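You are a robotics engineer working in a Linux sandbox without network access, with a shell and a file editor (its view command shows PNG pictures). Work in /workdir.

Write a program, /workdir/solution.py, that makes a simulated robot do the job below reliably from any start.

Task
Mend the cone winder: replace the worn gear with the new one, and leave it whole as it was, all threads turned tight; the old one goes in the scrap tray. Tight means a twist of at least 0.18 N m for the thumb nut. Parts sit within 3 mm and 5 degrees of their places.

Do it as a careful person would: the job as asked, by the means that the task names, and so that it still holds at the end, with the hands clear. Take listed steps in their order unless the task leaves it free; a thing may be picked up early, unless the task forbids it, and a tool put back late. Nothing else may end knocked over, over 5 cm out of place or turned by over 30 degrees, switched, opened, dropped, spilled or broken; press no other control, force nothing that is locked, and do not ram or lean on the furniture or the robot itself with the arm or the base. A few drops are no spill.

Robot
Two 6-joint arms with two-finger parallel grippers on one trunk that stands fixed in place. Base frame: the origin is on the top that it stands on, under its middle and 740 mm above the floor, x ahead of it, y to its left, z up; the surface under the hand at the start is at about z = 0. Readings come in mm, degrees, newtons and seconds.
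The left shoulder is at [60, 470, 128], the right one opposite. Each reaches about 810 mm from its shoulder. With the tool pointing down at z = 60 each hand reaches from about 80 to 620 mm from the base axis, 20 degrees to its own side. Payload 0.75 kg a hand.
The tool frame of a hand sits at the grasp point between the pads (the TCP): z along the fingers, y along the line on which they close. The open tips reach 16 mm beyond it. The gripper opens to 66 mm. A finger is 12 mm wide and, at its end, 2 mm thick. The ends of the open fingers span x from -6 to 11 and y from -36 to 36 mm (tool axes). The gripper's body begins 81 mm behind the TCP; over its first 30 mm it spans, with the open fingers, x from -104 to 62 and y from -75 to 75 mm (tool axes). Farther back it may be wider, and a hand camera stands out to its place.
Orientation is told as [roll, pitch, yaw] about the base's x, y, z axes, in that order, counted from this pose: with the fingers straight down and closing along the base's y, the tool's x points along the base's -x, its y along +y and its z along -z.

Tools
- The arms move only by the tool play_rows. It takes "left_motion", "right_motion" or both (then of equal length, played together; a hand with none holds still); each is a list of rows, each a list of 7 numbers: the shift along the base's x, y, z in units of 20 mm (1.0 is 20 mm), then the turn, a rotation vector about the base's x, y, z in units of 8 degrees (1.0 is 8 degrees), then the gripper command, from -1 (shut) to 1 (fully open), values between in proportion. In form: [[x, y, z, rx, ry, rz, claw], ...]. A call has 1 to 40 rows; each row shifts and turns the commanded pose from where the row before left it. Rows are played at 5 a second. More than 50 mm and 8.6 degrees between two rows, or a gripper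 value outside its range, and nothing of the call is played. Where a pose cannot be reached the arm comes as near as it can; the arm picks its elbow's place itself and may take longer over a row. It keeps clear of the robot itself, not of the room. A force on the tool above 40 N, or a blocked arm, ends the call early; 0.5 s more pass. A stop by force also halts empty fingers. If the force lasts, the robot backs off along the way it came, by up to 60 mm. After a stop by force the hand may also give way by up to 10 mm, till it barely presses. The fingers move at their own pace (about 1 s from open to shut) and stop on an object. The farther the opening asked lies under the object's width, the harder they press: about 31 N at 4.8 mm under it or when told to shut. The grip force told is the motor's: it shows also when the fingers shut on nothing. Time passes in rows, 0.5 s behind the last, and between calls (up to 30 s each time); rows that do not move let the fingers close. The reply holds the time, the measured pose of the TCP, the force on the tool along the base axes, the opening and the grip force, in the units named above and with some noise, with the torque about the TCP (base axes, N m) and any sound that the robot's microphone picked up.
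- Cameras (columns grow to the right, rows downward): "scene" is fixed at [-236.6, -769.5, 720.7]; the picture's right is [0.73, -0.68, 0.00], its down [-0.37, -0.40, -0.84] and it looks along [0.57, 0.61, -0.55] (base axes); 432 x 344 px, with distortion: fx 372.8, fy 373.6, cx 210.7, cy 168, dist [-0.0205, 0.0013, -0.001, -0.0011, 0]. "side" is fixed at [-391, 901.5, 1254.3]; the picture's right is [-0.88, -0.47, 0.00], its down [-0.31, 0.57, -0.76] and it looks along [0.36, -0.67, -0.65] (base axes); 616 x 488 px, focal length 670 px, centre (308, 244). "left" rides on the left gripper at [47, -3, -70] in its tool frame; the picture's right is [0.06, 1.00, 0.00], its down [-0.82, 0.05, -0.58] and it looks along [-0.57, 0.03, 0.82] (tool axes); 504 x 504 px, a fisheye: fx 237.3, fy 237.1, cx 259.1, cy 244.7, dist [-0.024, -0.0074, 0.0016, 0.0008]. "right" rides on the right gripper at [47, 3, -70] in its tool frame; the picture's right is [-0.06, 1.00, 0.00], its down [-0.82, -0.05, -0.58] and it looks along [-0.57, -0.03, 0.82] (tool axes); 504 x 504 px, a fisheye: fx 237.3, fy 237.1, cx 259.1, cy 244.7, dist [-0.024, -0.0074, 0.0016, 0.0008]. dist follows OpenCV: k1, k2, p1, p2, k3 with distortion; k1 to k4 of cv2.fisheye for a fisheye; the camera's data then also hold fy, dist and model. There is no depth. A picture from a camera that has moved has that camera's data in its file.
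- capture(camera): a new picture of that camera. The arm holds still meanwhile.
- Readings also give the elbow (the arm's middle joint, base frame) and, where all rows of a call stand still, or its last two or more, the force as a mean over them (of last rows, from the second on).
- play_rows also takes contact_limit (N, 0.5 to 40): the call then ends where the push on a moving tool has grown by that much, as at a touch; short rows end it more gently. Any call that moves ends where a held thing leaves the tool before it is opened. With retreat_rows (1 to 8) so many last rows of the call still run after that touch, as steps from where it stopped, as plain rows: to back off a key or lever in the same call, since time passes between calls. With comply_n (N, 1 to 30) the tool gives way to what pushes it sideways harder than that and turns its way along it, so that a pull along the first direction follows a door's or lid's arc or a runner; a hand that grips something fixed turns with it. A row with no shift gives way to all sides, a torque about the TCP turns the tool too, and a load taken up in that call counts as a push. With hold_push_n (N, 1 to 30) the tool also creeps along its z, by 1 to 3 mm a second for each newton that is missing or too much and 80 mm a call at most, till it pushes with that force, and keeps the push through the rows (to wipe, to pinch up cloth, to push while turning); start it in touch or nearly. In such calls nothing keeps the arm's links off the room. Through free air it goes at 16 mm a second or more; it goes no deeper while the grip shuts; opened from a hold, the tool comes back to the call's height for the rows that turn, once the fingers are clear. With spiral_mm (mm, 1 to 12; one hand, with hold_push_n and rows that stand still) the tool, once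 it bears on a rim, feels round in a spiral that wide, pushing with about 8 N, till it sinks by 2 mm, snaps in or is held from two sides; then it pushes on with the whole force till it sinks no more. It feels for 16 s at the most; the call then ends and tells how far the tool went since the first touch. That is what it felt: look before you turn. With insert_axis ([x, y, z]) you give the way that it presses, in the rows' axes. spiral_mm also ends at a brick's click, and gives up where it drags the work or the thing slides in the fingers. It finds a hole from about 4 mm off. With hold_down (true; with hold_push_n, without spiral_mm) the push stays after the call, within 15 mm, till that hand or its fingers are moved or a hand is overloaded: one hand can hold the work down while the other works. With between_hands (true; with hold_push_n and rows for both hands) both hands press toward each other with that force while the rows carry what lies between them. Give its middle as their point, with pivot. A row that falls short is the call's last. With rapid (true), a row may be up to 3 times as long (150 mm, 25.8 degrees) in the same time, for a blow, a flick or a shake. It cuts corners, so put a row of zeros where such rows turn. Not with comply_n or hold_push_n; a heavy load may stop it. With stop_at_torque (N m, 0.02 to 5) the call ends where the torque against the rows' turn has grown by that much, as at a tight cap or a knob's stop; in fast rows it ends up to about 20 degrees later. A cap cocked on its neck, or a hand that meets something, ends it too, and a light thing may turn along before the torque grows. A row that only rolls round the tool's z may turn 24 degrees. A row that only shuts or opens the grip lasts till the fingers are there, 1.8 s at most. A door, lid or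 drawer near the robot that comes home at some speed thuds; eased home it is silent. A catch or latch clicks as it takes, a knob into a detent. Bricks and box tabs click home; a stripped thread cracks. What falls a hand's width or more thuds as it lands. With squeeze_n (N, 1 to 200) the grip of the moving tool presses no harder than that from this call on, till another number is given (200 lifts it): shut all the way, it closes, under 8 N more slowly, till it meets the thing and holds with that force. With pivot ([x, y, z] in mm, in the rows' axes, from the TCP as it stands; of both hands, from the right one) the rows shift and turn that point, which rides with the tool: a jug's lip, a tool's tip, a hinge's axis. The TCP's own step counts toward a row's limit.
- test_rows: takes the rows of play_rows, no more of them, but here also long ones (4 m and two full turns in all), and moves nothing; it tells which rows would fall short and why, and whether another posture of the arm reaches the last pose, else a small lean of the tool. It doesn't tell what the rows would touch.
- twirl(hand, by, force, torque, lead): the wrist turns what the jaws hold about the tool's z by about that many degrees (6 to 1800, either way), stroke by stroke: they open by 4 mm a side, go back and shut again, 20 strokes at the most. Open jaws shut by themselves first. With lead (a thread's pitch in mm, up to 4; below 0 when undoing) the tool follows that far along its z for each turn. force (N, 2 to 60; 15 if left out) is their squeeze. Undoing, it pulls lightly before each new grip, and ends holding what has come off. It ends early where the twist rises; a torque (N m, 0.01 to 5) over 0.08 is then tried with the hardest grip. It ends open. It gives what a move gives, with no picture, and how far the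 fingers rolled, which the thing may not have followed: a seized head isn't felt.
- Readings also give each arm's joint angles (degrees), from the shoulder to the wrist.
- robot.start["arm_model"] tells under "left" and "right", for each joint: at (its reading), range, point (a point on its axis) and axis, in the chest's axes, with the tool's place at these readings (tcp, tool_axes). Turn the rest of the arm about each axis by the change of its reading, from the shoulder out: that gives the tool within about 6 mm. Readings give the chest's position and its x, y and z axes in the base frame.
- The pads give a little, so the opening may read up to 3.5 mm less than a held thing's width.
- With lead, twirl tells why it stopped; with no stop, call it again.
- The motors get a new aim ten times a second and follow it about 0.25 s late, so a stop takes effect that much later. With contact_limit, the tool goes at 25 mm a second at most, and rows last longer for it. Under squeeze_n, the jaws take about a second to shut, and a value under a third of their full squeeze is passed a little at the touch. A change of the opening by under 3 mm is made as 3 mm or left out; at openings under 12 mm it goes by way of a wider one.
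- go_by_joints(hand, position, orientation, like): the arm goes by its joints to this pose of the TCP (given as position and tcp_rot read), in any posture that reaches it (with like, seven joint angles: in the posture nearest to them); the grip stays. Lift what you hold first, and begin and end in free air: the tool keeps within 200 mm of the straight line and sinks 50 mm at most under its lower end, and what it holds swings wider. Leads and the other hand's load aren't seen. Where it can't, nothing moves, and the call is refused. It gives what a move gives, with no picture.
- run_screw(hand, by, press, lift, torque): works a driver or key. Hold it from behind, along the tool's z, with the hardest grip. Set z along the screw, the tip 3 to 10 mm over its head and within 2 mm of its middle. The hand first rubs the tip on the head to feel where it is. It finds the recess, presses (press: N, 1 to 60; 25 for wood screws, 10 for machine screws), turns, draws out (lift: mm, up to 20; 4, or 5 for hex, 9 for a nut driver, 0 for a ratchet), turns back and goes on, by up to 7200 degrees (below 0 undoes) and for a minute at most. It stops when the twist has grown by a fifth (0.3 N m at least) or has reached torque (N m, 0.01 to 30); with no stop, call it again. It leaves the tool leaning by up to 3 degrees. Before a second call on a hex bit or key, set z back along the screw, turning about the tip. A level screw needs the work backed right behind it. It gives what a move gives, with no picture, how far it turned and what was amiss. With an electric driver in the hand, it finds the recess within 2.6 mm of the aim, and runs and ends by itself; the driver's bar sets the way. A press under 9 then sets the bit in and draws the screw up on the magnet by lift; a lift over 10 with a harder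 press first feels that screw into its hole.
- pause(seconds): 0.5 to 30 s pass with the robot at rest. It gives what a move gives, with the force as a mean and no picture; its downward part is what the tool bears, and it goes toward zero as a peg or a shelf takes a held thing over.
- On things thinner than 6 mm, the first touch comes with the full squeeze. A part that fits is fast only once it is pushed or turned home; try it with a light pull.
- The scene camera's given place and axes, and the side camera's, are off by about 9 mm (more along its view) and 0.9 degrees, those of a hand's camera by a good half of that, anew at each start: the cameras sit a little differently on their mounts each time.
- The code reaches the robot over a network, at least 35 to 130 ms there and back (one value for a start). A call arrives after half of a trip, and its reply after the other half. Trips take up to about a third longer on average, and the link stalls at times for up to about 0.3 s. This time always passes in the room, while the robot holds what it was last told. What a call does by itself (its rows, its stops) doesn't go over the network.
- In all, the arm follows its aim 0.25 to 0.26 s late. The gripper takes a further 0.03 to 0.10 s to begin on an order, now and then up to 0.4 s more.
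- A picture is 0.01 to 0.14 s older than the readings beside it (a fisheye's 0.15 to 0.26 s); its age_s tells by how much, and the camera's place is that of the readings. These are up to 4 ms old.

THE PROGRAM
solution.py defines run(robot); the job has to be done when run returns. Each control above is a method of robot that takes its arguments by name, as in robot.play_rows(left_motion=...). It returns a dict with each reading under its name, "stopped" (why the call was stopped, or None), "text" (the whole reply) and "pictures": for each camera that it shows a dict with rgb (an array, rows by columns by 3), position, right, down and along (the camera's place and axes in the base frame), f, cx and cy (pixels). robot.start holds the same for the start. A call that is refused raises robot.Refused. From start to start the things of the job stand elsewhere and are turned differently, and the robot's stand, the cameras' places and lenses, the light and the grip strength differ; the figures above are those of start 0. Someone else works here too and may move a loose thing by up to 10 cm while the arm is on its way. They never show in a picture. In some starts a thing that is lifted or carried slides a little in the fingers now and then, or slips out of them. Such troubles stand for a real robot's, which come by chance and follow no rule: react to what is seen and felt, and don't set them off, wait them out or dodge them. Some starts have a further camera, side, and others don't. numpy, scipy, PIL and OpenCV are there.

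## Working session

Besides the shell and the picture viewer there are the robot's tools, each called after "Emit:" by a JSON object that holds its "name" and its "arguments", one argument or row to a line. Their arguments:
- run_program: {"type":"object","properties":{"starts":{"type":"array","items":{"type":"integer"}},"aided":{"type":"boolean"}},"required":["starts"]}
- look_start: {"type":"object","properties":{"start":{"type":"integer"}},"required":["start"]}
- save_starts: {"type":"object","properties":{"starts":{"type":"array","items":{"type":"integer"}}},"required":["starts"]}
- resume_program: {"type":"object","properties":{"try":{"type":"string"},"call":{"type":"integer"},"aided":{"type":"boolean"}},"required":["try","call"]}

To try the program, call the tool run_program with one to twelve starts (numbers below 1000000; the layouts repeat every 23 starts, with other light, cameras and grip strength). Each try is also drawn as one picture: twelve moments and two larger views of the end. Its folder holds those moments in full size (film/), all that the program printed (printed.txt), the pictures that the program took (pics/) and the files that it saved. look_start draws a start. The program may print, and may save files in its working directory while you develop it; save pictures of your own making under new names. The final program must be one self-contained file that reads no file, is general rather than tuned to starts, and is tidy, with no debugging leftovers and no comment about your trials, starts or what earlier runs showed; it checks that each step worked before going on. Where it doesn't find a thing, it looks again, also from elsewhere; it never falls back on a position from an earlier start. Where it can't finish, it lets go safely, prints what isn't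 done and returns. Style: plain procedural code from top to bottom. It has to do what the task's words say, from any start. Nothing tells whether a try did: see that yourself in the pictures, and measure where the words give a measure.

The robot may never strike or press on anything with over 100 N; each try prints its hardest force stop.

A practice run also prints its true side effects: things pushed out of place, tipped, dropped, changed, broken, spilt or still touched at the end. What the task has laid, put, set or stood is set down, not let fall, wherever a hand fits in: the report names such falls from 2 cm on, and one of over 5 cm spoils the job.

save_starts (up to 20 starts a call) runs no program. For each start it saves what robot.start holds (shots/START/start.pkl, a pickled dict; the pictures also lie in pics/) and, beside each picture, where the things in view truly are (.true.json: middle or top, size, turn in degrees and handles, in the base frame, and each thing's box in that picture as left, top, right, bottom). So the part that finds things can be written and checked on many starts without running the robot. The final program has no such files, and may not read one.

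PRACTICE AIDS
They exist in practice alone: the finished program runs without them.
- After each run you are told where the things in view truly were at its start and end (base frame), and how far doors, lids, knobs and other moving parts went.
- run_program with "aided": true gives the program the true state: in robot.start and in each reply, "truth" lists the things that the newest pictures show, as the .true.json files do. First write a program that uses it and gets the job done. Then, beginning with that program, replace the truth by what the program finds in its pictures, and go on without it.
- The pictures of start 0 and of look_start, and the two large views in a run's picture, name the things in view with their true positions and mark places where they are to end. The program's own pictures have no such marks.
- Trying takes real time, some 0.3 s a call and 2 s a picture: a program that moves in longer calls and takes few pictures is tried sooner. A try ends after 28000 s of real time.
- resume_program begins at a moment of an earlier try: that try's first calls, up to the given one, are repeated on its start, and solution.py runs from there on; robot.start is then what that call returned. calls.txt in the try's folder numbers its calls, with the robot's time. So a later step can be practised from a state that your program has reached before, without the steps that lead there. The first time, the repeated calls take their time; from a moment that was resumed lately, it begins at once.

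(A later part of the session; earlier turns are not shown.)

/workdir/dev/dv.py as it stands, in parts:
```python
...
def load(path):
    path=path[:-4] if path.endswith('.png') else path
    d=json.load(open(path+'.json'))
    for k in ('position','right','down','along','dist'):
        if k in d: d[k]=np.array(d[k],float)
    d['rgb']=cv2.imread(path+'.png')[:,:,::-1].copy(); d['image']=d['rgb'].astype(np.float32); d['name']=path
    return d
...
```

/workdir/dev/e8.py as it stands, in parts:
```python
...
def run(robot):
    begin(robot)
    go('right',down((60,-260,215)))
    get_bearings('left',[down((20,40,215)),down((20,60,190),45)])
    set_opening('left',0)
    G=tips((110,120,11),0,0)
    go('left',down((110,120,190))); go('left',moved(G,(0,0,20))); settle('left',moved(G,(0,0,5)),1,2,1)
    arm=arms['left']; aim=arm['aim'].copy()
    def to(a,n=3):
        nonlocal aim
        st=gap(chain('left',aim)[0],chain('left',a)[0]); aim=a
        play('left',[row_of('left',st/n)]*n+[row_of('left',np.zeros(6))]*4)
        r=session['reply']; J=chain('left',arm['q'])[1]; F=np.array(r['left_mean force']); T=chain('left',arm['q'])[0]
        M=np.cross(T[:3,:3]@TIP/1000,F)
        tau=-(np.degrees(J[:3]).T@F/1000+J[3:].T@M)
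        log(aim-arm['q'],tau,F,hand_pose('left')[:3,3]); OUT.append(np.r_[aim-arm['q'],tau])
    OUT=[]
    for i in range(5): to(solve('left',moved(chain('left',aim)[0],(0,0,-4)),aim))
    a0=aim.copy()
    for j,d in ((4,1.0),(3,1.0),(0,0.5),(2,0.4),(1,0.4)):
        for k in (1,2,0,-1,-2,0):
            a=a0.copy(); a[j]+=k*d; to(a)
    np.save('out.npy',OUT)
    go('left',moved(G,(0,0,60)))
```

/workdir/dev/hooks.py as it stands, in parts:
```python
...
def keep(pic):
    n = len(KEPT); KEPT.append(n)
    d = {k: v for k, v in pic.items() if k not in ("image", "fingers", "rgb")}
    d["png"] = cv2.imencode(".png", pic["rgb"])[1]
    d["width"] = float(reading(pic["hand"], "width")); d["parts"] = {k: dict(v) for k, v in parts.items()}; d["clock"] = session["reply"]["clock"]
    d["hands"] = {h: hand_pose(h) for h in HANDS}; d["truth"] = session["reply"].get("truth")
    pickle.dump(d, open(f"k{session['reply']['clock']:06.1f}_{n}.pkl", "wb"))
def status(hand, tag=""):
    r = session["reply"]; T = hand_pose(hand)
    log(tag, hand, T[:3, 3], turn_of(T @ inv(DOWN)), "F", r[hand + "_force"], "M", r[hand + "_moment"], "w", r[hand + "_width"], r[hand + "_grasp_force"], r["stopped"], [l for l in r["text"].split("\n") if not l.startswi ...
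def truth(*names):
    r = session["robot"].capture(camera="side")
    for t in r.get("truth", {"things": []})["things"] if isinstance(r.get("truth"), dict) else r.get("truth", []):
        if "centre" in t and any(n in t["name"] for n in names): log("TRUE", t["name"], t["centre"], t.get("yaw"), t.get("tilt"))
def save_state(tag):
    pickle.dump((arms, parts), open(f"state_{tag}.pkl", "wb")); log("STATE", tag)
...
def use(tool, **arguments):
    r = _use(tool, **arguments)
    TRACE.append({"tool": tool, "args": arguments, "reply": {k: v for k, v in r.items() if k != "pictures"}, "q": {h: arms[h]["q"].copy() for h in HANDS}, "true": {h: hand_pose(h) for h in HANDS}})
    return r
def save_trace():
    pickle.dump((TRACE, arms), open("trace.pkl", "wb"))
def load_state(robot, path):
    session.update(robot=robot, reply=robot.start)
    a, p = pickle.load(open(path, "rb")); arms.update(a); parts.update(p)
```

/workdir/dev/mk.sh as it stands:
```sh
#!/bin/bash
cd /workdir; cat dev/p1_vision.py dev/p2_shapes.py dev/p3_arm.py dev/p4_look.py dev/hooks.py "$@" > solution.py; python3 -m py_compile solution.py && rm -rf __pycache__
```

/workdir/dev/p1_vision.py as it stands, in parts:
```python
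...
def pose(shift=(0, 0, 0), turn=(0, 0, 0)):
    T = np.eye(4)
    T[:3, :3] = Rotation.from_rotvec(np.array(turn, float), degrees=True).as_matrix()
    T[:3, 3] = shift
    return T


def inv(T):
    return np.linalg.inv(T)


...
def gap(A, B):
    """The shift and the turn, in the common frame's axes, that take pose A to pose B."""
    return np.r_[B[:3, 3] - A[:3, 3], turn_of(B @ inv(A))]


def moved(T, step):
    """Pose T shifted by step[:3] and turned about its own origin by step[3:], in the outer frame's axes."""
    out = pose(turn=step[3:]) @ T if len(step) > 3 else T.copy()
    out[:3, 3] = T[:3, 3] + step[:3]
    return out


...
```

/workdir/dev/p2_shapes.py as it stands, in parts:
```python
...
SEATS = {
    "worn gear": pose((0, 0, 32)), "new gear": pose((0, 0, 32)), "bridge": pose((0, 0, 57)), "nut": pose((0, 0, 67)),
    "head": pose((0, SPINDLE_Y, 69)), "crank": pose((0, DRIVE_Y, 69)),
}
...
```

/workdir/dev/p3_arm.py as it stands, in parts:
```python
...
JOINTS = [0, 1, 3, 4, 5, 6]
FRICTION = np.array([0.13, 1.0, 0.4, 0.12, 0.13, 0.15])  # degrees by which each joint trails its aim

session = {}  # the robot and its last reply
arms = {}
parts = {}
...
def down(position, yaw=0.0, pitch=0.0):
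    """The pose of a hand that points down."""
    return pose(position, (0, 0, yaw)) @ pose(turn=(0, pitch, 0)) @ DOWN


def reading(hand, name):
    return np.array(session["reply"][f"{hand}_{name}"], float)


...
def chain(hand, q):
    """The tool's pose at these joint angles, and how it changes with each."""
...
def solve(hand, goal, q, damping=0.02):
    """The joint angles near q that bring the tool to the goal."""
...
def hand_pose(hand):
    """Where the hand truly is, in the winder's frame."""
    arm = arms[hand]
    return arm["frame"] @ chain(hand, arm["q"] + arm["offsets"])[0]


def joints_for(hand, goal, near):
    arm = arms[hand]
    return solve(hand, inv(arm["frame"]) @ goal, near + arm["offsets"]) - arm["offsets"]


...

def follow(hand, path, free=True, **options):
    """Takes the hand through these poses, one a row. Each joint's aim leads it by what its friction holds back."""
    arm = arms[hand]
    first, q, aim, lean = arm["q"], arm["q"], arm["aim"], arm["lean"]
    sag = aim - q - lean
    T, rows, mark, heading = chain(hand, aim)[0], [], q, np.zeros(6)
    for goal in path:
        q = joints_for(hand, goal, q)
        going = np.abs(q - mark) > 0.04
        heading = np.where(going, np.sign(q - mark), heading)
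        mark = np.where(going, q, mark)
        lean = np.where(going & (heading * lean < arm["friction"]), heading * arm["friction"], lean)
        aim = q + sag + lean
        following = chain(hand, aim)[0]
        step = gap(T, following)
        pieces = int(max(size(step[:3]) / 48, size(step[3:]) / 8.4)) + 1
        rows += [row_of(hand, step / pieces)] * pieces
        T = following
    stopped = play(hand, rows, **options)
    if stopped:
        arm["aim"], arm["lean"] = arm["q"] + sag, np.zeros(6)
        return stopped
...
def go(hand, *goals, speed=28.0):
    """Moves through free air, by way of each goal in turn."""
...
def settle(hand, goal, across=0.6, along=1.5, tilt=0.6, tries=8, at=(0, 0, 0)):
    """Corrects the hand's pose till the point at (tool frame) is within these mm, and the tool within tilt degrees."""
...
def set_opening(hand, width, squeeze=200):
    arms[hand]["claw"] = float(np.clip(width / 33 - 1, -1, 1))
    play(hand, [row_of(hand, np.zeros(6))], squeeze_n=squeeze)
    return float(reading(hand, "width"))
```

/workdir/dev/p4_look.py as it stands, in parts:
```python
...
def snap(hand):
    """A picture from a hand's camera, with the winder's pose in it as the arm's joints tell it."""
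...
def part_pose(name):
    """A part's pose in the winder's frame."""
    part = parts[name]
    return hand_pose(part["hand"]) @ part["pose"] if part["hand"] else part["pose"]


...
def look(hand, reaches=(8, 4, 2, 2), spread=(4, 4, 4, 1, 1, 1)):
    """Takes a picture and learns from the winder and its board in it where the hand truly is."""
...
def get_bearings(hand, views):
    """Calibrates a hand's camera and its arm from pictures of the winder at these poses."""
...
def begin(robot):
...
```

Emit:
{"name": "run_program", "arguments": {
  "starts": [1],
  "aided": true
}}

```text
start 1: the program crashed; ended at 37 s after 21 calls; force stops 1, the hardest at 42 N; side effects: none; picture: runs/010_start1/film.png
truly, at the start (base frame, mm): drive gear middle [255.0, 82.0, 58.0], turned -90.0 degrees; spindle gear middle [255.0, -40.0, 58.0], turned -90.0 degrees; new gear middle [161.0, -240.0, 19.0], turned -94.0 degrees; bridge plate middle [255.0, 30.0, 62.0], turned -90.0 degrees; thumb nut middle [255.0, 10.0, 75.0], turned -90.0 degrees; winding head middle [255.0, -40.0, 104.0], turned -90.0 degrees; winder crank middle [255.0, 99.0, 96.0], turned -90.0 degrees; worn gear middle [255.0, 10.0, 44.0], turned -84.0 degrees; scrap tray top [270.0, -340.0, 15.0], turned -90.0 degrees; cone winder base middle [255.0, 30.0, 44.0], turned -90.0 degrees; scrap tray middle [270.0, -340.0, 22.0], turned -90.0 degrees; cone winder project board middle [320.0, -70.0, 6.0], turned -90.0 degrees; cone winder leaflet middle [580.0, -402.0, 133.0], turned -91.0 degrees; blue t-shirt middle [422.0, 421.0, 34.0], its own corners (two of the hem, then the upper outer ends) [[422.0, 352.0, 2.0], [422.0, 409.0, 1.0], [516.0, 450.0, 1.0], [340.0, 362.0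, 5.0]], the middle of its top edge [427.0, 512.0, 2.0], 21% lying open; paper tape roll middle [650.0, 220.0, 8.0], turned -90.0 degrees; ribbon reel middle [640.0, 315.0, 11.0], turned -20.0 degrees
truly, at the end (base frame, mm): drive gear middle [255.0, 82.0, 58.0], turned -90.0 degrees; spindle gear middle [255.0, -40.0, 58.0], turned -90.0 degrees; new gear middle [161.0, -240.0, 19.0], turned -94.0 degrees; bridge plate middle [255.0, 30.0, 62.0], turned -90.0 degrees; thumb nut middle [255.0, 10.0, 75.0], turned -90.0 degrees; winding head middle [255.0, -40.0, 104.0], turned -90.0 degrees; winder crank middle [255.0, 99.0, 96.0], turned -90.0 degrees; worn gear middle [255.0, 10.0, 44.0], turned -84.0 degrees; scrap tray top [270.0, -340.0, 15.0], turned -90.0 degrees; cone winder base middle [255.0, 30.0, 44.0], turned -90.0 degrees; cone winder project board middle [320.0, -70.0, 6.0], turned -90.0 degrees; scrap tray middle [270.0, -340.0, 22.0], turned -90.0 degrees; paper tape roll middle [650.0, 220.0, 8.0], turned -90.0 degrees; blue t-shirt middle [422.0, 421.0, 34.0], its own corners (two of the hem, then the upper outer ends) [[422.0, 352.0, 2.0], [422.0, 409.0, 1.0], [516.0, 450.0, 1.0], [340.0, 362.0, 5.0]], the middle of its top edge [427.0, 512.0, 2.0], 21% lying open; ribbon reel middle [640.0, 315.0, 11.0], turned -20.0 degrees; cone winder leaflet middle [580.0, -402.0, 133.0], turned -91.0 degrees
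[0] winder [254.   8.   0.] [ 0.  0. -5.]
[5] mount left 189 1.0 [ 6.37  5.5   0.06 -0.33 -0.01  0.32] [-0.08 -0.22  0.07  0.3   0.01 -0.29]
[5] look left 772 0.95 [ 7.   -5.88  0.83  2.47  1.84  1.28] [ 18.13  48.72 214.73]
[10] look left 724 0.98 [ 0.12  0.68 -0.35 -0.08  0.58  0.11] [ 20.39  60.96 186.65]
[20] [ 0.15  1.68 -1.08 -0.21  0.4   0.28] [ 0.07  0.71  0.54  0.03  0.1  -0.  ] [ 0.38 -0.21  1.44] [113.46 120.74  27.12]
[22] [ 0.15  2.04 -0.9  -0.21  0.    0.29] [ 0.09  3.92  1.68  0.05 -0.39  0.01] [-1.34  1.81  9.07] [113.76 120.45  26.8 ]
[24] [ 0.15  2.41 -0.69 -0.22 -0.58  0.31] [ 0.09  8.78  3.24  0.06 -1.25  0.02] [-4.34  5.25 20.76] [113.76 120.45  26.7 ]
[26] [ 0.15  2.87 -0.63 -0.21 -0.96  0.32] [ 0.14 10.01  3.23  0.08 -1.76  0.02] [-5.97  7.24 24.07] [113.77 120.45  26.67]
[28] [ 0.17  3.39 -0.65 -0.29 -1.24  0.41] [ 0.26 12.51  3.74  0.13 -2.41  0.03] [-8.03  9.99 30.37] [113.77 120.46  26.63]
[30] [ 0.13  3.41 -0.7  -0.19 -0.15  0.32] [ 0.11 11.58  5.58  0.09 -0.67  0.01] [-2.83  3.58 26.24] [113.78 120.37  26.62]
[32] [ 0.16  3.46 -0.77 -0.27  0.96  0.39] [ 0.13 10.66  7.01  0.09  0.76 -0.01] [ 1.7  -1.52 22.51] [113.77 120.36  26.61]
[34] [ 0.13  3.41 -0.7  -0.19 -1.15  0.32] [ 0.25  8.57  2.2   0.12 -1.91  0.02] [-6.22  7.9  21.12] [113.78 120.37  26.62]
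[36] [ 0.17  3.52 -0.9  -0.26 -1.84  0.39] [ 0.35 12.75  2.27  0.16 -3.56  0.05] [-11.6   14.34  32.3 ] [113.88 120.37  26.58]
Traceback (most recent call last):
  File "solution.py", line 736, in run
    a=a0.copy(); a[j]+=k*d; to(a)
                            ~~^^^
  File "solution.py", line 727, in to
    r=session['reply']; J=chain('left',arm['q'])[1]; F=np.array(r['left_mean force']); T=chain('left',arm['q'])[0]
                                                                ~^^^^^^^^^^^^^^^^^^^
KeyError: 'left_mean force'
```

```bash
cd /workdir && python3 - <<'E'
s=open('dev/e8.py').read()
s=s.replace("    for i in range(5): to(solve('left',moved(chain('left',aim)[0],(0,0,-4)),aim))\n","    for i in range(2): to(solve('left',moved(chain('left',aim)[0],(0,0,-3)),aim))\n    for i in range(3): to(aim+[0,0.35,0.15,0,0,0])\n")
s=s.replace("((4,1.0),(3,1.0),(0,0.5),(2,0.4),(1,0.4))","((3,1.0),(0,0.5),(2,0.3),(1,0.3),(4,0.7))")
open('dev/e8.py','w').write(s)
E
dev/mk.sh dev/e8.py
```

```text
(no output)
```

Emit:
{"name": "run_program", "arguments": {
  "starts": [2],
  "aided": true
}}

```text
start 2: the program ran to its end; ended at 88 s after 47 calls; force stops 0; side effects: none; picture: runs/011_start2/film.png
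truly, at the start (base frame, mm): drive gear middle [255.0, 82.0, 58.0], turned -90.0 degrees; spindle gear middle [255.0, -40.0, 58.0], turned -90.0 degrees; new gear middle [234.0, -227.0, 23.0], turned 104.0 degrees; bridge plate middle [255.0, 30.0, 62.0], turned -90.0 degrees; thumb nut middle [255.0, 10.0, 75.0], turned -90.0 degrees; winding head middle [255.0, -40.0, 104.0], turned -90.0 degrees; winder crank middle [255.0, 99.0, 96.0], turned -90.0 degrees; worn gear middle [255.0, 10.0, 44.0], turned -84.0 degrees; scrap tray top [270.0, -340.0, 15.0], turned -90.0 degrees; scrap tray middle [270.0, -340.0, 22.0], turned -90.0 degrees; cone winder base middle [255.0, 30.0, 44.0], turned -90.0 degrees; cone winder project board middle [320.0, -70.0, 6.0], turned -90.0 degrees; cone winder leaflet middle [584.0, -412.0, 133.0], turned -90.0 degrees; blue t-shirt middle [422.0, 421.0, 34.0], its own corners (two of the hem, then the upper outer ends) [[422.0, 352.0, 2.0], [422.0, 409.0, 1.0], [516.0, 450.0, 1.0], [340.0, 362.0, 5.0]], the middle of its top edge [427.0, 512.0, 2.0], 21% lying open
truly, at the end (base frame, mm): drive gear middle [255.0, 82.0, 58.0], turned -90.0 degrees; spindle gear middle [255.0, -40.0, 58.0], turned -90.0 degrees; new gear middle [234.0, -227.0, 23.0], turned 104.0 degrees; bridge plate middle [255.0, 30.0, 62.0], turned -90.0 degrees; thumb nut middle [255.0, 10.0, 75.0], turned -90.0 degrees; winding head middle [255.0, -40.0, 104.0], turned -90.0 degrees; winder crank middle [255.0, 99.0, 96.0], turned -90.0 degrees; worn gear middle [255.0, 10.0, 44.0], turned -84.0 degrees; scrap tray top [270.0, -340.0, 15.0], turned -90.0 degrees; cone winder base middle [255.0, 30.0, 44.0], turned -90.0 degrees; cone winder project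 board middle [320.0, -70.0, 6.0], turned -90.0 degrees; scrap tray middle [270.0, -340.0, 22.0], turned -90.0 degrees; blue t-shirt middle [422.0, 421.0, 34.0], its own corners (two of the hem, then the upper outer ends) [[422.0, 352.0, 2.0], [422.0, 409.0, 1.0], [516.0, 450.0, 1.0], [340.0, 362.0, 5.0]], the middle of its top edge [427.0, 512.0, 2.0], 21% lying open; paper tape roll middle [650.0, 220.0, 8.0], turned -90.0 degrees; ribbon reel middle [640.0, 315.0, 11.0], turned -20.0 degrees; cone winder leaflet middle [584.0, -412.0, 133.0], turned -90.0 degrees
4 14.29] [114.93 120.32  27.33]
[49] [-0.59  2.78 -0.98 -0.83  0.83  0.37] [-1.6   6.47  3.57 -0.68 -0.17 -0.01] [-2.88 -2.02 14.2 ] [115.06 120.42  27.26]
[51] [ 0.34  2.79 -1.   -0.67  0.83  0.33] [-0.08  6.63  3.57 -0.02 -0.24  0.  ] [-0.62  0.43 14.63] [114.95 120.41  27.25]
[53] [ 0.34  2.79 -0.7  -0.67  0.84  0.43] [ 0.05  7.19  4.51  0.03  0.22 -0.  ] [ 1.05 -1.01 15.27] [114.95 120.41  27.25]
[55] [ 0.22  2.87 -0.54 -0.35  1.03  0.16] [-0.1   9.56  7.04  0.    1.1  -0.01] [ 3.57 -4.27 19.39] [114.93 120.42  27.24]
[57] [ 0.25  2.83 -1.07 -0.43  0.93  0.23] [ 0.22  8.4   4.87  0.12 -0.04  0.  ] [ 0.54  0.12 18.21] [114.94 120.42  27.24]
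[59] [ 0.21  2.69 -1.13 -0.36  0.62  0.17] [-0.04  6.44  3.65  0.01 -0.1   0.  ] [-0.11 -0.01 14.03] [114.92 120.31  27.22]
[61] [ 0.21  2.69 -1.43 -0.36  0.62  0.17] [ 0.15  6.16  2.99  0.09 -0.48  0.01] [-0.97  1.57 13.87] [114.92 120.31  27.22]
[63] [ 0.18  2.93 -1.24 -0.27  1.14  0.08] [0.4  9.1  5.34 0.21 0.01 0.  ] [ 0.99  0.22 19.68] [114.83 120.42  27.24]
[65] [ 0.18  3.23 -1.24 -0.27  1.14  0.08] [ 0.41  8.75  4.74  0.21 -0.3   0.01] [ 0.05  1.27 19.28] [114.83 120.42  27.24]
[67] [ 0.18  3.53 -1.23 -0.27  1.12  0.08] [-0.03  8.61  4.79  0.03 -0.2   0.  ] [-0.36  0.31 18.87] [114.83 120.42  27.34]
[69] [ 0.21  2.86 -1.12 -0.35  1.02  0.15] [ 0.21  7.3   4.25  0.12 -0.02  0.  ] [ 0.54  0.07 15.8 ] [114.94 120.32  27.24]
[71] [ 0.21  2.57 -1.11 -0.35  1.01  0.15] [0.19 5.73 3.38 0.1  0.02 0.  ] [ 0.57 -0.01 12.37] [114.93 120.32  27.34]
[73] [ 0.24  2.22 -1.05 -0.43  0.92  0.22] [ 0.27  4.99  2.85  0.13 -0.06  0.  ] [ 0.44  0.4  10.87] [114.94 120.32  27.24]
[75] [ 0.21  2.77 -0.97 -0.35  0.82  0.16] [-0.08  8.58  4.27 -0.   -0.58  0.01] [-1.58  1.5  19.23] [114.93 120.32  27.23]
[77] [ 0.21  2.81 -1.01 -0.35  1.52  0.16] [ 0.02  6.47  4.93  0.04  0.87 -0.01] [ 2.98 -3.21 12.97] [114.83 120.41  27.33]
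[79] [ 0.21  2.81 -1.01 -0.35  2.22  0.16] [-0.24  6.99  6.51 -0.06  1.84 -0.02] [ 5.58 -6.93 12.95] [114.83 120.41  27.33]
[81] [ 0.18  2.79 -0.98 -0.28  0.73 -0.  ] [ 0.13  6.51  3.34  0.08 -0.37  0.01] [-0.66  1.16 14.51] [114.71 120.51  27.32]
[83] [ 0.24  2.76 -0.95 -0.43  0.04  0.32] [-0.02  7.42  2.5   0.01 -1.42  0.02] [-4.1   4.47 17.7 ] [114.83 120.41  27.23]
[85] [ 0.24  2.76 -0.95 -0.43 -0.66  0.32] [ 0.13  9.37  2.52  0.08 -2.28  0.03] [-6.44  7.54 22.94] [114.83 120.41  27.23]
[87] [ 0.24  2.76 -0.95 -0.43  0.74  0.32] [-0.03  9.02  5.28  0.02 -0.01  0.  ] [ 0.27 -0.41 19.52] [114.83 120.41  27.23]
```

```bash
cd /workdir && sed -n 5,22p runs/011_start2/printed.txt; python3 - <<'E'
import numpy as np
R=np.load('/workdir/runs/011_start2/out.npy')
for j in range(5):
    k=np.polyfit(R[:,j],R[:,6+j],1); print(j,k,np.std(R[:,6+j]-np.polyval(k,R[:,j])))
E
```

```text
[20] [ 0.19  1.31 -1.09 -0.27  0.42  0.7 ] [-0.03  0.73  0.63 -0.01  0.16 -0.  ] [ 0.46 -0.62  1.39] [114.79 120.5   28.4 ]
[22] [ 0.15  1.46 -0.95 -0.2   0.19  0.54] [ 0.03  2.62  1.39  0.02 -0.12  0.  ] [-0.19  0.3   5.79] [115.   120.21  27.3 ]
[24] [ 0.18  2.04 -1.21 -0.27  0.73  0.59] [ 0.01  7.3   3.99  0.04 -0.22  0.  ] [-0.37  0.44 16.03] [114.92 120.32  27.22]
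[26] [ 0.21  2.44 -1.13 -0.35  0.82  0.55] [ 0.25  6.24  3.02  0.13 -0.49  0.01] [-0.86  1.76 14.06] [114.93 120.32  27.33]
[28] [ 0.22  2.8  -1.   -0.35  0.83  0.56] [ 0.18  6.73  3.81  0.11 -0.1   0.  ] [ 0.25  0.32 14.66] [114.93 120.42  27.33]
[30] [ 0.35  2.78 -0.98  0.33  0.83  0.44] [ 1.17  6.47  3.58  0.51 -0.17  0.01] [ 1.64  1.98 14.17] [115.05 120.42  27.25]
[32] [ 0.61  2.8  -1.    0.7   0.84  0.48] [1.93 6.48 4.02 0.81 0.16 0.01] [ 3.88  1.99 13.81] [115.1  120.51  27.29]
[34] [ 0.25  2.82 -1.04 -0.43  0.92  0.02] [-0.    8.05  4.86  0.03  0.11 -0.  ] [ 0.63 -0.7  17.28] [114.94 120.32  27.24]
[36] [ 0.04  2.82 -1.04 -0.96  0.9   0.01] [-0.72  9.24  6.05 -0.24  0.49 -0.01] [ 0.68 -3.07 19.41] [114.8  120.22  27.31]
[37] [-0.25  2.85 -1.09 -1.24  0.98  0.08] [-2.01  9.33  6.   -0.74  0.42 -0.01] [-1.7  -4.65 19.71] [114.76 120.03  27.37]
[39] [ 0.11  2.82 -1.03 -0.11  0.9   0.34] [ 0.21  6.37  3.27  0.12 -0.36  0.01] [-0.53  1.26 14.2 ] [114.92 120.22  27.32]
[41] [ 0.58  2.77 -0.95 -0.03  0.8   0.28] [ 1.    6.75  3.78  0.47 -0.14  0.01] [ 1.47  1.62 14.75] [114.91 120.22  27.31]
[43] [ 1.02  2.77 -0.95  0.12  0.8   0.15] [ 2.01  6.66  3.27  0.9  -0.5   0.02] [ 2.02  4.29 14.98] [114.9  120.22  27.3 ]
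[45] [ 0.01  2.78 -0.97  0.12  0.81  0.14] [ 0.34  6.66  3.54  0.19 -0.28  0.01] [-0.05  1.15 14.73] [114.79 120.22  27.3 ]
[47] [-0.29  2.79 -0.97 -0.35  0.81  0.36] [-0.76  6.41  3.29 -0.3  -0.36  0.  ] [-2.1  -0.14 14.29] [114.93 120.32  27.33]
[49] [-0.59  2.78 -0.98 -0.83  0.83  0.37] [-1.6   6.47  3.57 -0.68 -0.17 -0.01] [-2.88 -2.02 14.2 ] [115.06 120.42  27.26]
[51] [ 0.34  2.79 -1.   -0.67  0.83  0.33] [-0.08  6.63  3.57 -0.02 -0.24  0.  ] [-0.62  0.43 14.63] [114.95 120.41  27.25]
[53] [ 0.34  2.79 -0.7  -0.67  0.84  0.43] [ 0.05  7.19  4.51  0.03  0.22 -0.  ] [ 1.05 -1.01 15.27] [114.95 120.41  27.25]
0 [ 2.53566804 -0.41633614] 0.35192092884425347
1 [ 3.5210116  -2.46211722] 1.1051000720557858
2 [1.50224806 5.52966569] 1.2940379575076182
3 [0.77071892 0.32647815] 0.15700188168787504
4 [ 1.25901925 -1.14894949] 0.35562289461461183
```

```bash
cd /workdir
python3 - <<'E'
s=open('dev/p3_arm.py').read()
s=s.replace('''  # degrees by which each joint trails its aim\n''','''  # degrees by which each joint trails its aim\nSTIFFNESS = np.array([2.6, 5.0, 6.0, 0.9, 1.4, 0.4])  # N m for each degree more\n''')
s=s.replace('''def follow(hand, path, free=True, **options):
    """Takes the hand through these poses, one a row. Each joint's aim leads it by what its friction holds back."""''','''def follow(hand, path, free=True, force=(0, 0, 0), **options):
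    """Takes the hand through these poses, one a row. Each joint's aim leads it by what its friction holds back,
    and by what it takes to build up this force (N) along the way."""''')
s=s.replace('''    for goal in path:
        q = joints_for(hand, goal, q)''','''    torques = np.degrees(chain(hand, q + arm["offsets"])[1][:3]).T @ (np.array(force) @ arm["frame"][:3, :3]) / 1000
    for number, goal in enumerate(path):
        q = joints_for(hand, goal, q)''')
s=s.replace("aim = q + sag + lean\n","aim = q + sag + lean + torques / STIFFNESS * (number + 1) / len(path)\n")
open('dev/p3_arm.py','w').write(s)
E
cat > dev/e9.py <<'E'
TIP=np.array([3.6,0,16])
def tips(p,yaw,pitch=0): return down(p,yaw,pitch)@pose(-TIP)
def up(T,h): return moved(T,(0,0,h))
def ramp(a,b,n): return [moved(a,gap(a,b)*(i+1)/n) for i in range(n)]
def hold(hand,G):
    set_opening(hand,16); go(hand,up(G,70)); go(hand,up(G,12)); look(hand); settle(hand,up(G,5),1.2,2,1.5)
    follow(hand,ramp(hand_pose(hand),up(G,-1),4),free=False); status(hand,'touch')
    follow(hand,[up(hand_pose(hand),-1)]*3,free=False,force=(0,0,-8)); status(hand,'hold')
def pull(hand,name,G,w):
    set_opening(hand,w); go(hand,up(G,75)); look(hand); settle(hand,up(G,60),1.5,3,1.5); go(hand,up(G,6),speed=15); look(hand); settle(hand,G); look(hand)
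    set_opening(hand,0); status(hand,'shut'); G=hand_pose(hand)
    parts[name].update(hand=hand,untouched=False,pose=inv(G)@SEATS[name]); look(hand)
    for i in range(6):
        follow(hand,ramp(hand_pose(hand),up(G,2),2)+[up(G,2)]*2,free=False,force=(0,0,3)); status(hand,'pull')
        if hand_pose(hand)[2,3]>G[2,3]+6: break
    go(hand,up(G,32),speed=10); truth(name,'base'); look(hand)
def put(hand,name,P):
    G=P@inv(parts[name]['pose']); h=hand_pose(hand)[2,3]-G[2,3]
    go(hand,up(G,h),up(G,15)); settle(hand,up(G,6),2,2,0.6); follow(hand,ramp(hand_pose(hand),up(G,-2),4),free=False); status(hand,'put'); truth(name)
    parts[name].update(pose=part_pose(name),hand=None)
    set_opening(hand,reading(hand,'width')+16); truth(name); go(hand,up(G,40),speed=12); look(hand);go(hand,up(G,110)); look(hand); truth(name)
def run(robot):
    begin(robot)
    go('left',down((60,230,215)))
    get_bearings('right',[down((20,-70,200)),down((20,-70,190),-45),down((0,-90,190),-85,25)])
    go('right',down((20,-230,190),-85,25))
    get_bearings('left',[down((20,40,215)),down((20,60,190),45),down((0,40,175),85,20)])
    hold('left',tips((0,4,84.6),85,20))
    pull('right','head',tips((0,-50,78.5),-85,30),56)
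    put('right','head',pose((105,-150,11)))
    go('left',up(hand_pose('left'),70),down((0,200,180),90,10))
    hold('right',tips((0,-4,85.5),-85,35))
    pull('left','crank',tips((0,72,76),90,10),44)
    put('left','crank',pose((-10,200,11)))
    go('right',up(hand_pose('right'),70)); go('right',down((0,0,160),0)); look('right')
    save_state('nut'); save_trace()
E
dev/mk.sh dev/e9.py
```

```text
(no output)
```

Emit:
{"name": "run_program", "arguments": {
  "starts": [0],
  "aided": true
}}

```text
start 0: the program ran to its end; ended at 128 s after 100 calls; force stops 0; side effects: none; picture: runs/012_start0/film.png
truly, at the start (base frame, mm): drive gear middle [255.0, 82.0, 58.0], turned -90.0 degrees; spindle gear middle [255.0, -40.0, 58.0], turned -90.0 degrees; new gear middle [208.0, -172.0, 23.0], turned -121.0 degrees; bridge plate middle [255.0, 30.0, 62.0], turned -90.0 degrees; thumb nut middle [255.0, 10.0, 75.0], turned -90.0 degrees; winding head middle [255.0, -40.0, 104.0], turned -90.0 degrees; winder crank middle [255.0, 99.0, 96.0], turned -90.0 degrees; worn gear middle [255.0, 10.0, 44.0], turned -84.0 degrees; scrap tray top [270.0, -340.0, 15.0], turned -90.0 degrees; cone winder base middle [255.0, 30.0, 44.0], turned -90.0 degrees; cone winder project board middle [320.0, -70.0, 6.0], turned -90.0 degrees; scrap tray middle [270.0, -340.0, 22.0], turned -90.0 degrees; cone winder leaflet middle [574.0, -405.0, 133.0], turned -90.0 degrees; paper tape roll middle [650.0, 220.0, 8.0], turned -90.0 degrees; blue t-shirt middle [422.0, 421.0, 34.0], its own corners (two of the hem, then the upper outer ends) [[422.0, 352.0, 2.0], [422.0, 409.0, 1.0], [516.0, 450.0, 1.0], [340.0, 362.0, 5.0]], the middle of its top edge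 [427.0, 512.0, 2.0], 21% lying open; ribbon reel middle [640.0, 315.0, 11.0], turned -20.0 degrees
truly, at the end (base frame, mm): drive gear middle [255.0, 82.0, 58.0], turned -92.0 degrees; spindle gear middle [255.0, -40.0, 58.0], turned -90.0 degrees; new gear middle [208.0, -172.0, 23.0], turned -121.0 degrees; bridge plate middle [255.0, 30.0, 62.0], turned -90.0 degrees; thumb nut middle [255.0, 10.0, 75.0], turned -90.0 degrees; winding head middle [363.0, -138.0, 46.0], turned -91.0 degrees; winder crank middle [244.0, 240.0, 33.0], turned -89.0 degrees; worn gear middle [255.0, 10.0, 44.0], turned -84.0 degrees; scrap tray top [270.0, -340.0, 15.0], turned -90.0 degrees; cone winder base middle [255.0, 30.0, 44.0], turned -90.0 degrees; cone winder project board middle [320.0, -70.0, 6.0], turned -90.0 degrees; blue t-shirt middle [422.0, 421.0, 34.0], its own corners (two of the hem, then the upper outer ends) [[422.0, 352.0, 2.0], [422.0, 409.0, 1.0], [516.0, 450.0, 1.0], [340.0, 362.0, 5.0]], the middle of its top edge [427.0, 512.0, 2.0], 21% lying open; scrap tray middle [270.0, -340.0, 22.0], turned -90.0 degrees; paper tape roll middle [650.0, 220.0, 8.0], turned -90.0 degrees; ribbon reel middle [640.0, 315.0, 11.0], turned -20.0 degrees
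 [363.0, -138.0, 46.0] -91.0 0
[70] look right 226 0.89 [-0.32  0.84  0.84  0.01 -0.08  0.  ] [ 103.59 -162.51   70.84]
[72] look right 445 0.75 [-0.06 -0.34  0.19 -0.18  0.02 -0.06] [ 108.28 -160.65  143.18]
[72] TRUE winding head [363.0, -138.0, 46.0] -91.0 0
[82] look right 483 0.9 [ 0.17 -0.07 -0.13  0.11  0.01  0.02] [  1.27 -17.16 108.2 ]
[85] touch right [  1.3 -16.7  97.7] [ 26.31  28.51 -82.26] F [0.2, -0.9, 5.3] M [-0.04, 0.06, 0.07] w 15.9 0.7 None []
[86] hold right [  1.51 -16.46  97.41] [ 26.68  28.63 -82.43] F [-0.8, -1.5, 17.7] M [0.0, 0.11, 0.09] w 15.9 0.2 None []
[90] look left 508 0.81 [-0.66 -0.34  0.32  0.    0.21 -0.04] [  0.13  80.66 159.94]
[93] look left 464 0.91 [ 0.29  0.24 -0.38  0.04 -0.05  0.05] [-2.12 79.7  97.52]
[96] look left 434 0.88 [ 0.49  0.21 -0.21 -0.01 -0.01  0.06] [-1.02 77.92 92.11]
[98] shut left [-0.32 78.52 92.03] [-8.04  7.85 89.66] F [3.2, -3.6, 0.1] M [-0.1, -0.06, 0.04] w 25.0 31.2 None []
[98] look left 308 0.88 [-0.57  0.07  0.23 -0.03  0.   -0.13] [-0.3  78.29 92.16]
[100] pull left [ 0.99 77.45 96.24] [-8.2   8.16 89.54] F [-0.1, 1.0, -3.8] M [0.08, 0.05, -0.04] w 25.0 31.2 None ['heard: pop']
[101] pull left [ 0.57 77.31 96.8 ] [-8.47  7.95 90.06] F [2.2, -2.4, -1.3] M [0.1, 0.0, -0.01] w 25.0 31.2 None []
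[103] pull left [-0.81 77.86 94.09] [-8.35  8.07 89.81] F [1.8, -1.1, 1.3] M [0.05, 0.08, 0.01] w 25.0 30.7 None []
[104] pull left [ 0.5  77.25 95.86] [-8.27  8.09 89.45] F [-3.2, 5.7, -1.0] M [-0.04, -0.06, 0.01] w 25.0 30.6 None []
[106] pull left [ 0.72 78.43 93.65] [-8.26  7.84 89.85] F [1.1, 0.4, -0.5] M [-0.02, -0.02, 0.0] w 25.0 31.0 None []
[107] pull left [-0.07 77.27 95.78] [-8.16  8.08 89.65] F [-2.2, 5.9, 0.9] M [0.11, 0.12, -0.06] w 25.0 31.2 None []
[109] TRUE winder crank [254.0, 95.0, 129.0] -89.0 2
[109] TRUE cone winder base [255.0, 30.0, 44.0] -90.0 0
[109] look left 317 0.79 [-0.05 -0.24  0.03 -0.02  0.03  0.04] [ -0.07  74.41 125.57]
[115] put left [-10.31 206.38  34.32] [-8.46  8.02 89.48] F [-0.1, 1.5, 15.0] M [0.0, 0.22, -0.09] w 25.0 30.9 None []
[115] TRUE winder crank [244.0, 228.0, 38.0] -90.0 0
[116] TRUE winder crank [244.0, 240.0, 33.0] -89.0 29
[118] look left 162 0.73 [-0.79 -0.11 -0.13  0.13 -0.09 -0.02] [-11.27 202.09  78.55]
[120] look left 264 0.8 [-0.47  0.55  0.3  -0.05  0.04 -0.03] [-10.33 202.85 143.69]
[120] TRUE winder crank [244.0, 240.0, 33.0] -89.0 29
[127] look right 535 0.85 [-0.62  0.47 -0.24 -0.14 -0.11  0.03] [ -3.72   1.87 156.89]
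[127] STATE nut
```

```bash
cd /workdir && sed -n 1,40p runs/012_start0/printed.txt | cut -c1-200; ls runs/012_start0/pics | grep -v json | grep -v side | tr '\n' ' '
```

```text
[0] winder [248.  -4.   0.] [0. 0. 0.]
[6] mount right 186 1.0 [ 4.93 -2.88 -5.83 -0.21  0.01  0.38] [-0.08 -0.15 -0.35  0.18 -0.01 -0.34]
[6] look right 709 0.88 [ -4.7  -13.68   3.45   1.58  -2.32   0.41] [ 13.58 -62.98 189.85]
[11] look right 617 0.96 [ 0.31 -0.06  0.46 -0.05  0.02 -0.01] [ 19.04 -67.85 188.46]
[14] look right 740 0.93 [ 0.87 -0.12  0.76  0.13  0.06 -0.11] [  0.25 -91.43 195.01]
[20] mount left 186 1.0 [ 7.18  2.26 -5.68 -0.14 -0.02  0.07] [-0.04 -0.02  0.12  0.11  0.02 -0.05]
[20] look left 760 0.96 [-10.95 -11.26   3.46   4.45  -3.94   2.46] [ 29.95  42.35 203.82]
[25] look left 741 0.96 [-0.29 -0.12  0.16  0.06  0.21  0.03] [ 19.63  57.15 189.8 ]
[28] look left 735 0.96 [ 0.5  -0.06  0.22 -0.21 -0.21  0.08] [  1.27  40.43 177.66]
[33] look left 434 0.87 [ 0.51  0.06  0.02 -0.05 -0.07  0.05] [  0.59  12.65 109.3 ]
[36] touch left [ 0.96 14.32 98.42] [-14.95  16.45  84.27] F [0.0, 0.0, 3.3] M [0.11, 0.03, -0.06] w 16.3 0.1 None []
[37] hold left [ 0.98 14.36 98.06] [-15.29  16.77  84.37] F [0.1, -2.4, 15.7] M [-0.01, 0.1, -0.03] w 16.4 0.7 None []
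[41] look right 428 0.55 [ 0.43 -0.83  0.    0.04 -0.07 -0.04] [  5.7  -64.55 153.98]
[44] look right 350 0.66 [ 0.15  0.23  0.08 -0.12 -0.02 -0.08] [ -2.   -61.61  98.09]
[47] look right 323 0.66 [-0.35  0.23  0.1   0.15 -0.05 -0.01] [  1.23 -61.42  89.53]
[49] shut right [  0.59 -60.91  89.76] [ 22.23  24.45 -83.24] F [-2.6, -1.4, 0.7] M [0.1, -0.05, -0.07] w 34.8 30.1 None []
[49] look right 269 0.64 [ 0.39 -0.3  -0.36  0.04  0.11  0.  ] [  0.66 -61.13  89.55]
[51] pull right [  0.85 -61.79  90.05] [ 21.87  24.14 -83.26] F [1.1, 1.5, -15.3] M [-0.08, -0.03, -0.06] w 34.8 30.6 None []
[53] pull right [  0.85 -61.7   90.16] [ 22.02  24.1  -83.01] F [3.6, 4.0, -8.9] M [-0.09, 0.03, -0.01] w 34.8 31.1 None []
[54] pull right [  0.85 -61.61  90.15] [ 21.96  24.17 -83.08] F [2.8, 2.7, -14.8] M [-0.17, -0.01, 0.02] w 34.8 30.9 None []
[56] pull right [  0.89 -61.57  90.39] [ 21.86  24.66 -83.68] F [1.8, 1.4, -13.1] M [-0.18, -0.02, 0.07] w 34.8 30.8 None []
[57] pull right [  1.05 -61.31  90.56] [ 22.14  24.08 -82.66] F [1.8, 0.1, -16.2] M [-0.28, 0.23, 0.02] w 34.8 30.4 None []
[58] pull right [  0.94 -61.43  90.57] [ 22.71  24.06 -83.06] F [3.8, 3.1, -15.8] M [-0.15, -0.02, 0.03] w 34.8 30.9 None []
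[60] TRUE winding head [256.0, -39.0, 155.0] -91.0 7
[60] TRUE cone winder base [255.0, 30.0, 44.0] -90.0 0
[60] look right 219 0.43 [-0.21  0.32  0.14 -0.03 -0.01  0.08] [  2.76 -58.91 140.89]
[67] put right [ 105.36 -159.97   31.66] [ 22.53  24.65 -83.29] F [0.0, -0.9, 6.3] M [-0.11, 0.1, 0.05] w 34.8 31.3 None []
[67] TRUE winding head [359.0, -139.0, 46.0] -91.0 0
[68] TRUE winding head [363.0, -138.0, 46.0] -91.0 0
[70] look right 226 0.89 [-0.32  0.84  0.84  0.01 -0.08  0.  ] [ 103.59 -162.51   70.84]
[72] look right 445 0.75 [-0.06 -0.34  0.19 -0.18  0.02 -0.06] [ 108.28 -160.65  143.18]
[72] TRUE winding head [363.0, -138.0, 46.0] -91.0 0
[82] look right 483 0.9 [ 0.17 -0.07 -0.13  0.11  0.01  0.02] [  1.27 -17.16 108.2 ]
[85] touch right [  1.3 -16.7  97.7] [ 26.31  28.51 -82.26] F [0.2, -0.9, 5.3] M [-0.04, 0.06, 0.07] w 15.9 0.7 None []
[86] hold right [  1.51 -16.46  97.41] [ 26.68  28.63 -82.43] F [-0.8, -1.5, 17.7] M [0.0, 0.11, 0.09] w 15.9 0.2 None []
[90] look left 508 0.81 [-0.66 -0.34  0.32  0.    0.21 -0.04] [  0.13  80.66 159.94]
[93] look left 464 0.91 [ 0.29  0.24 -0.38  0.04 -0.05  0.05] [-2.12 79.7  97.52]
[96] look left 434 0.88 [ 0.49  0.21 -0.21 -0.01 -0.01  0.06] [-1.02 77.92 92.11]
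[98] shut left [-0.32 78.52 92.03] [-8.04  7.85 89.66] F [3.2, -3.6, 0.1] M [-0.1, -0.06, 0.04] w 25.0 31.2 None []
[98] look left 308 0.88 [-0.57  0.07  0.23 -0.03  0.   -0.13] [-0.3  78.29 92.16]
000_left.png 000_right.png 000_scene.png 004_right.png 005_right.png 006_right.png 008_right.png 011_right.png 015_left.png 016_left.png 017_left.png 020_left.png 022_left.png 027_left.png 034_right.png 038_right.png 043_right.png 045_right.png 056_right.png 066_right.png 068_right.png 076_right.png 083_left.png 087_left.png 091_left.png 094_left.png 104_left.png 113_left.png 116_left.png 121_right.png 
```

View /workdir/runs/012_start0/film.png

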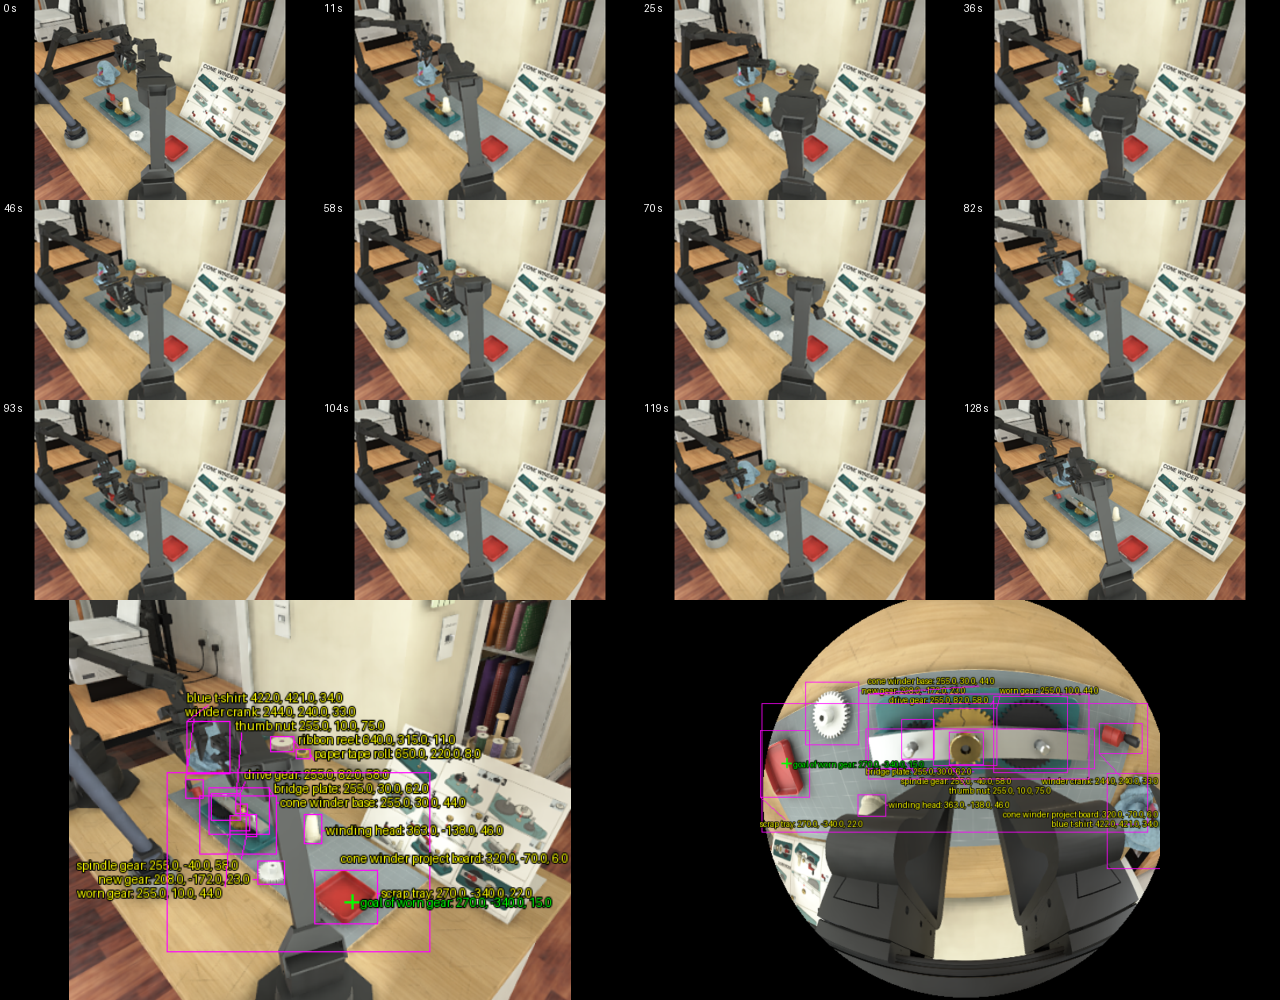

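```bash
cd /workdir && tail -3 runs/012_start0/calls.txt; python3 - <<'E'
s=open('dev/e9.py').read()
s=s[:s.index('def run')]
open('dev/x_common.py','w').write(s)
E
cat > dev/e10.py <<'E'
def run(robot):
    load_state(robot,'/workdir/runs/012_start0/state_nut.pkl')
    parts['crank']['pose']=None
    set_opening('right',42)
    G=down((0,0,90.5),60)
    go('right',up(G,50)); look('right'); go('right',up(G,6),speed=12); look('right'); settle('right',G,0.5,1,0.4); look('right'); status('right','at')
    save_state('twirl')
    for i in range(8):
        r=use('twirl',hand='right',by=-360,force=30,torque=0.6,lead=-1.5); status('right','twirl'); truth('nut','base'); keep(snap('right'))
        if reading('right','width')<29: break
    save_state('off'); save_trace()
E
dev/mk.sh dev/x_common.py dev/e10.py
```

```text
98 122.8 s play_rows
99 127.4 s play_rows
100 128.0 s capture
```

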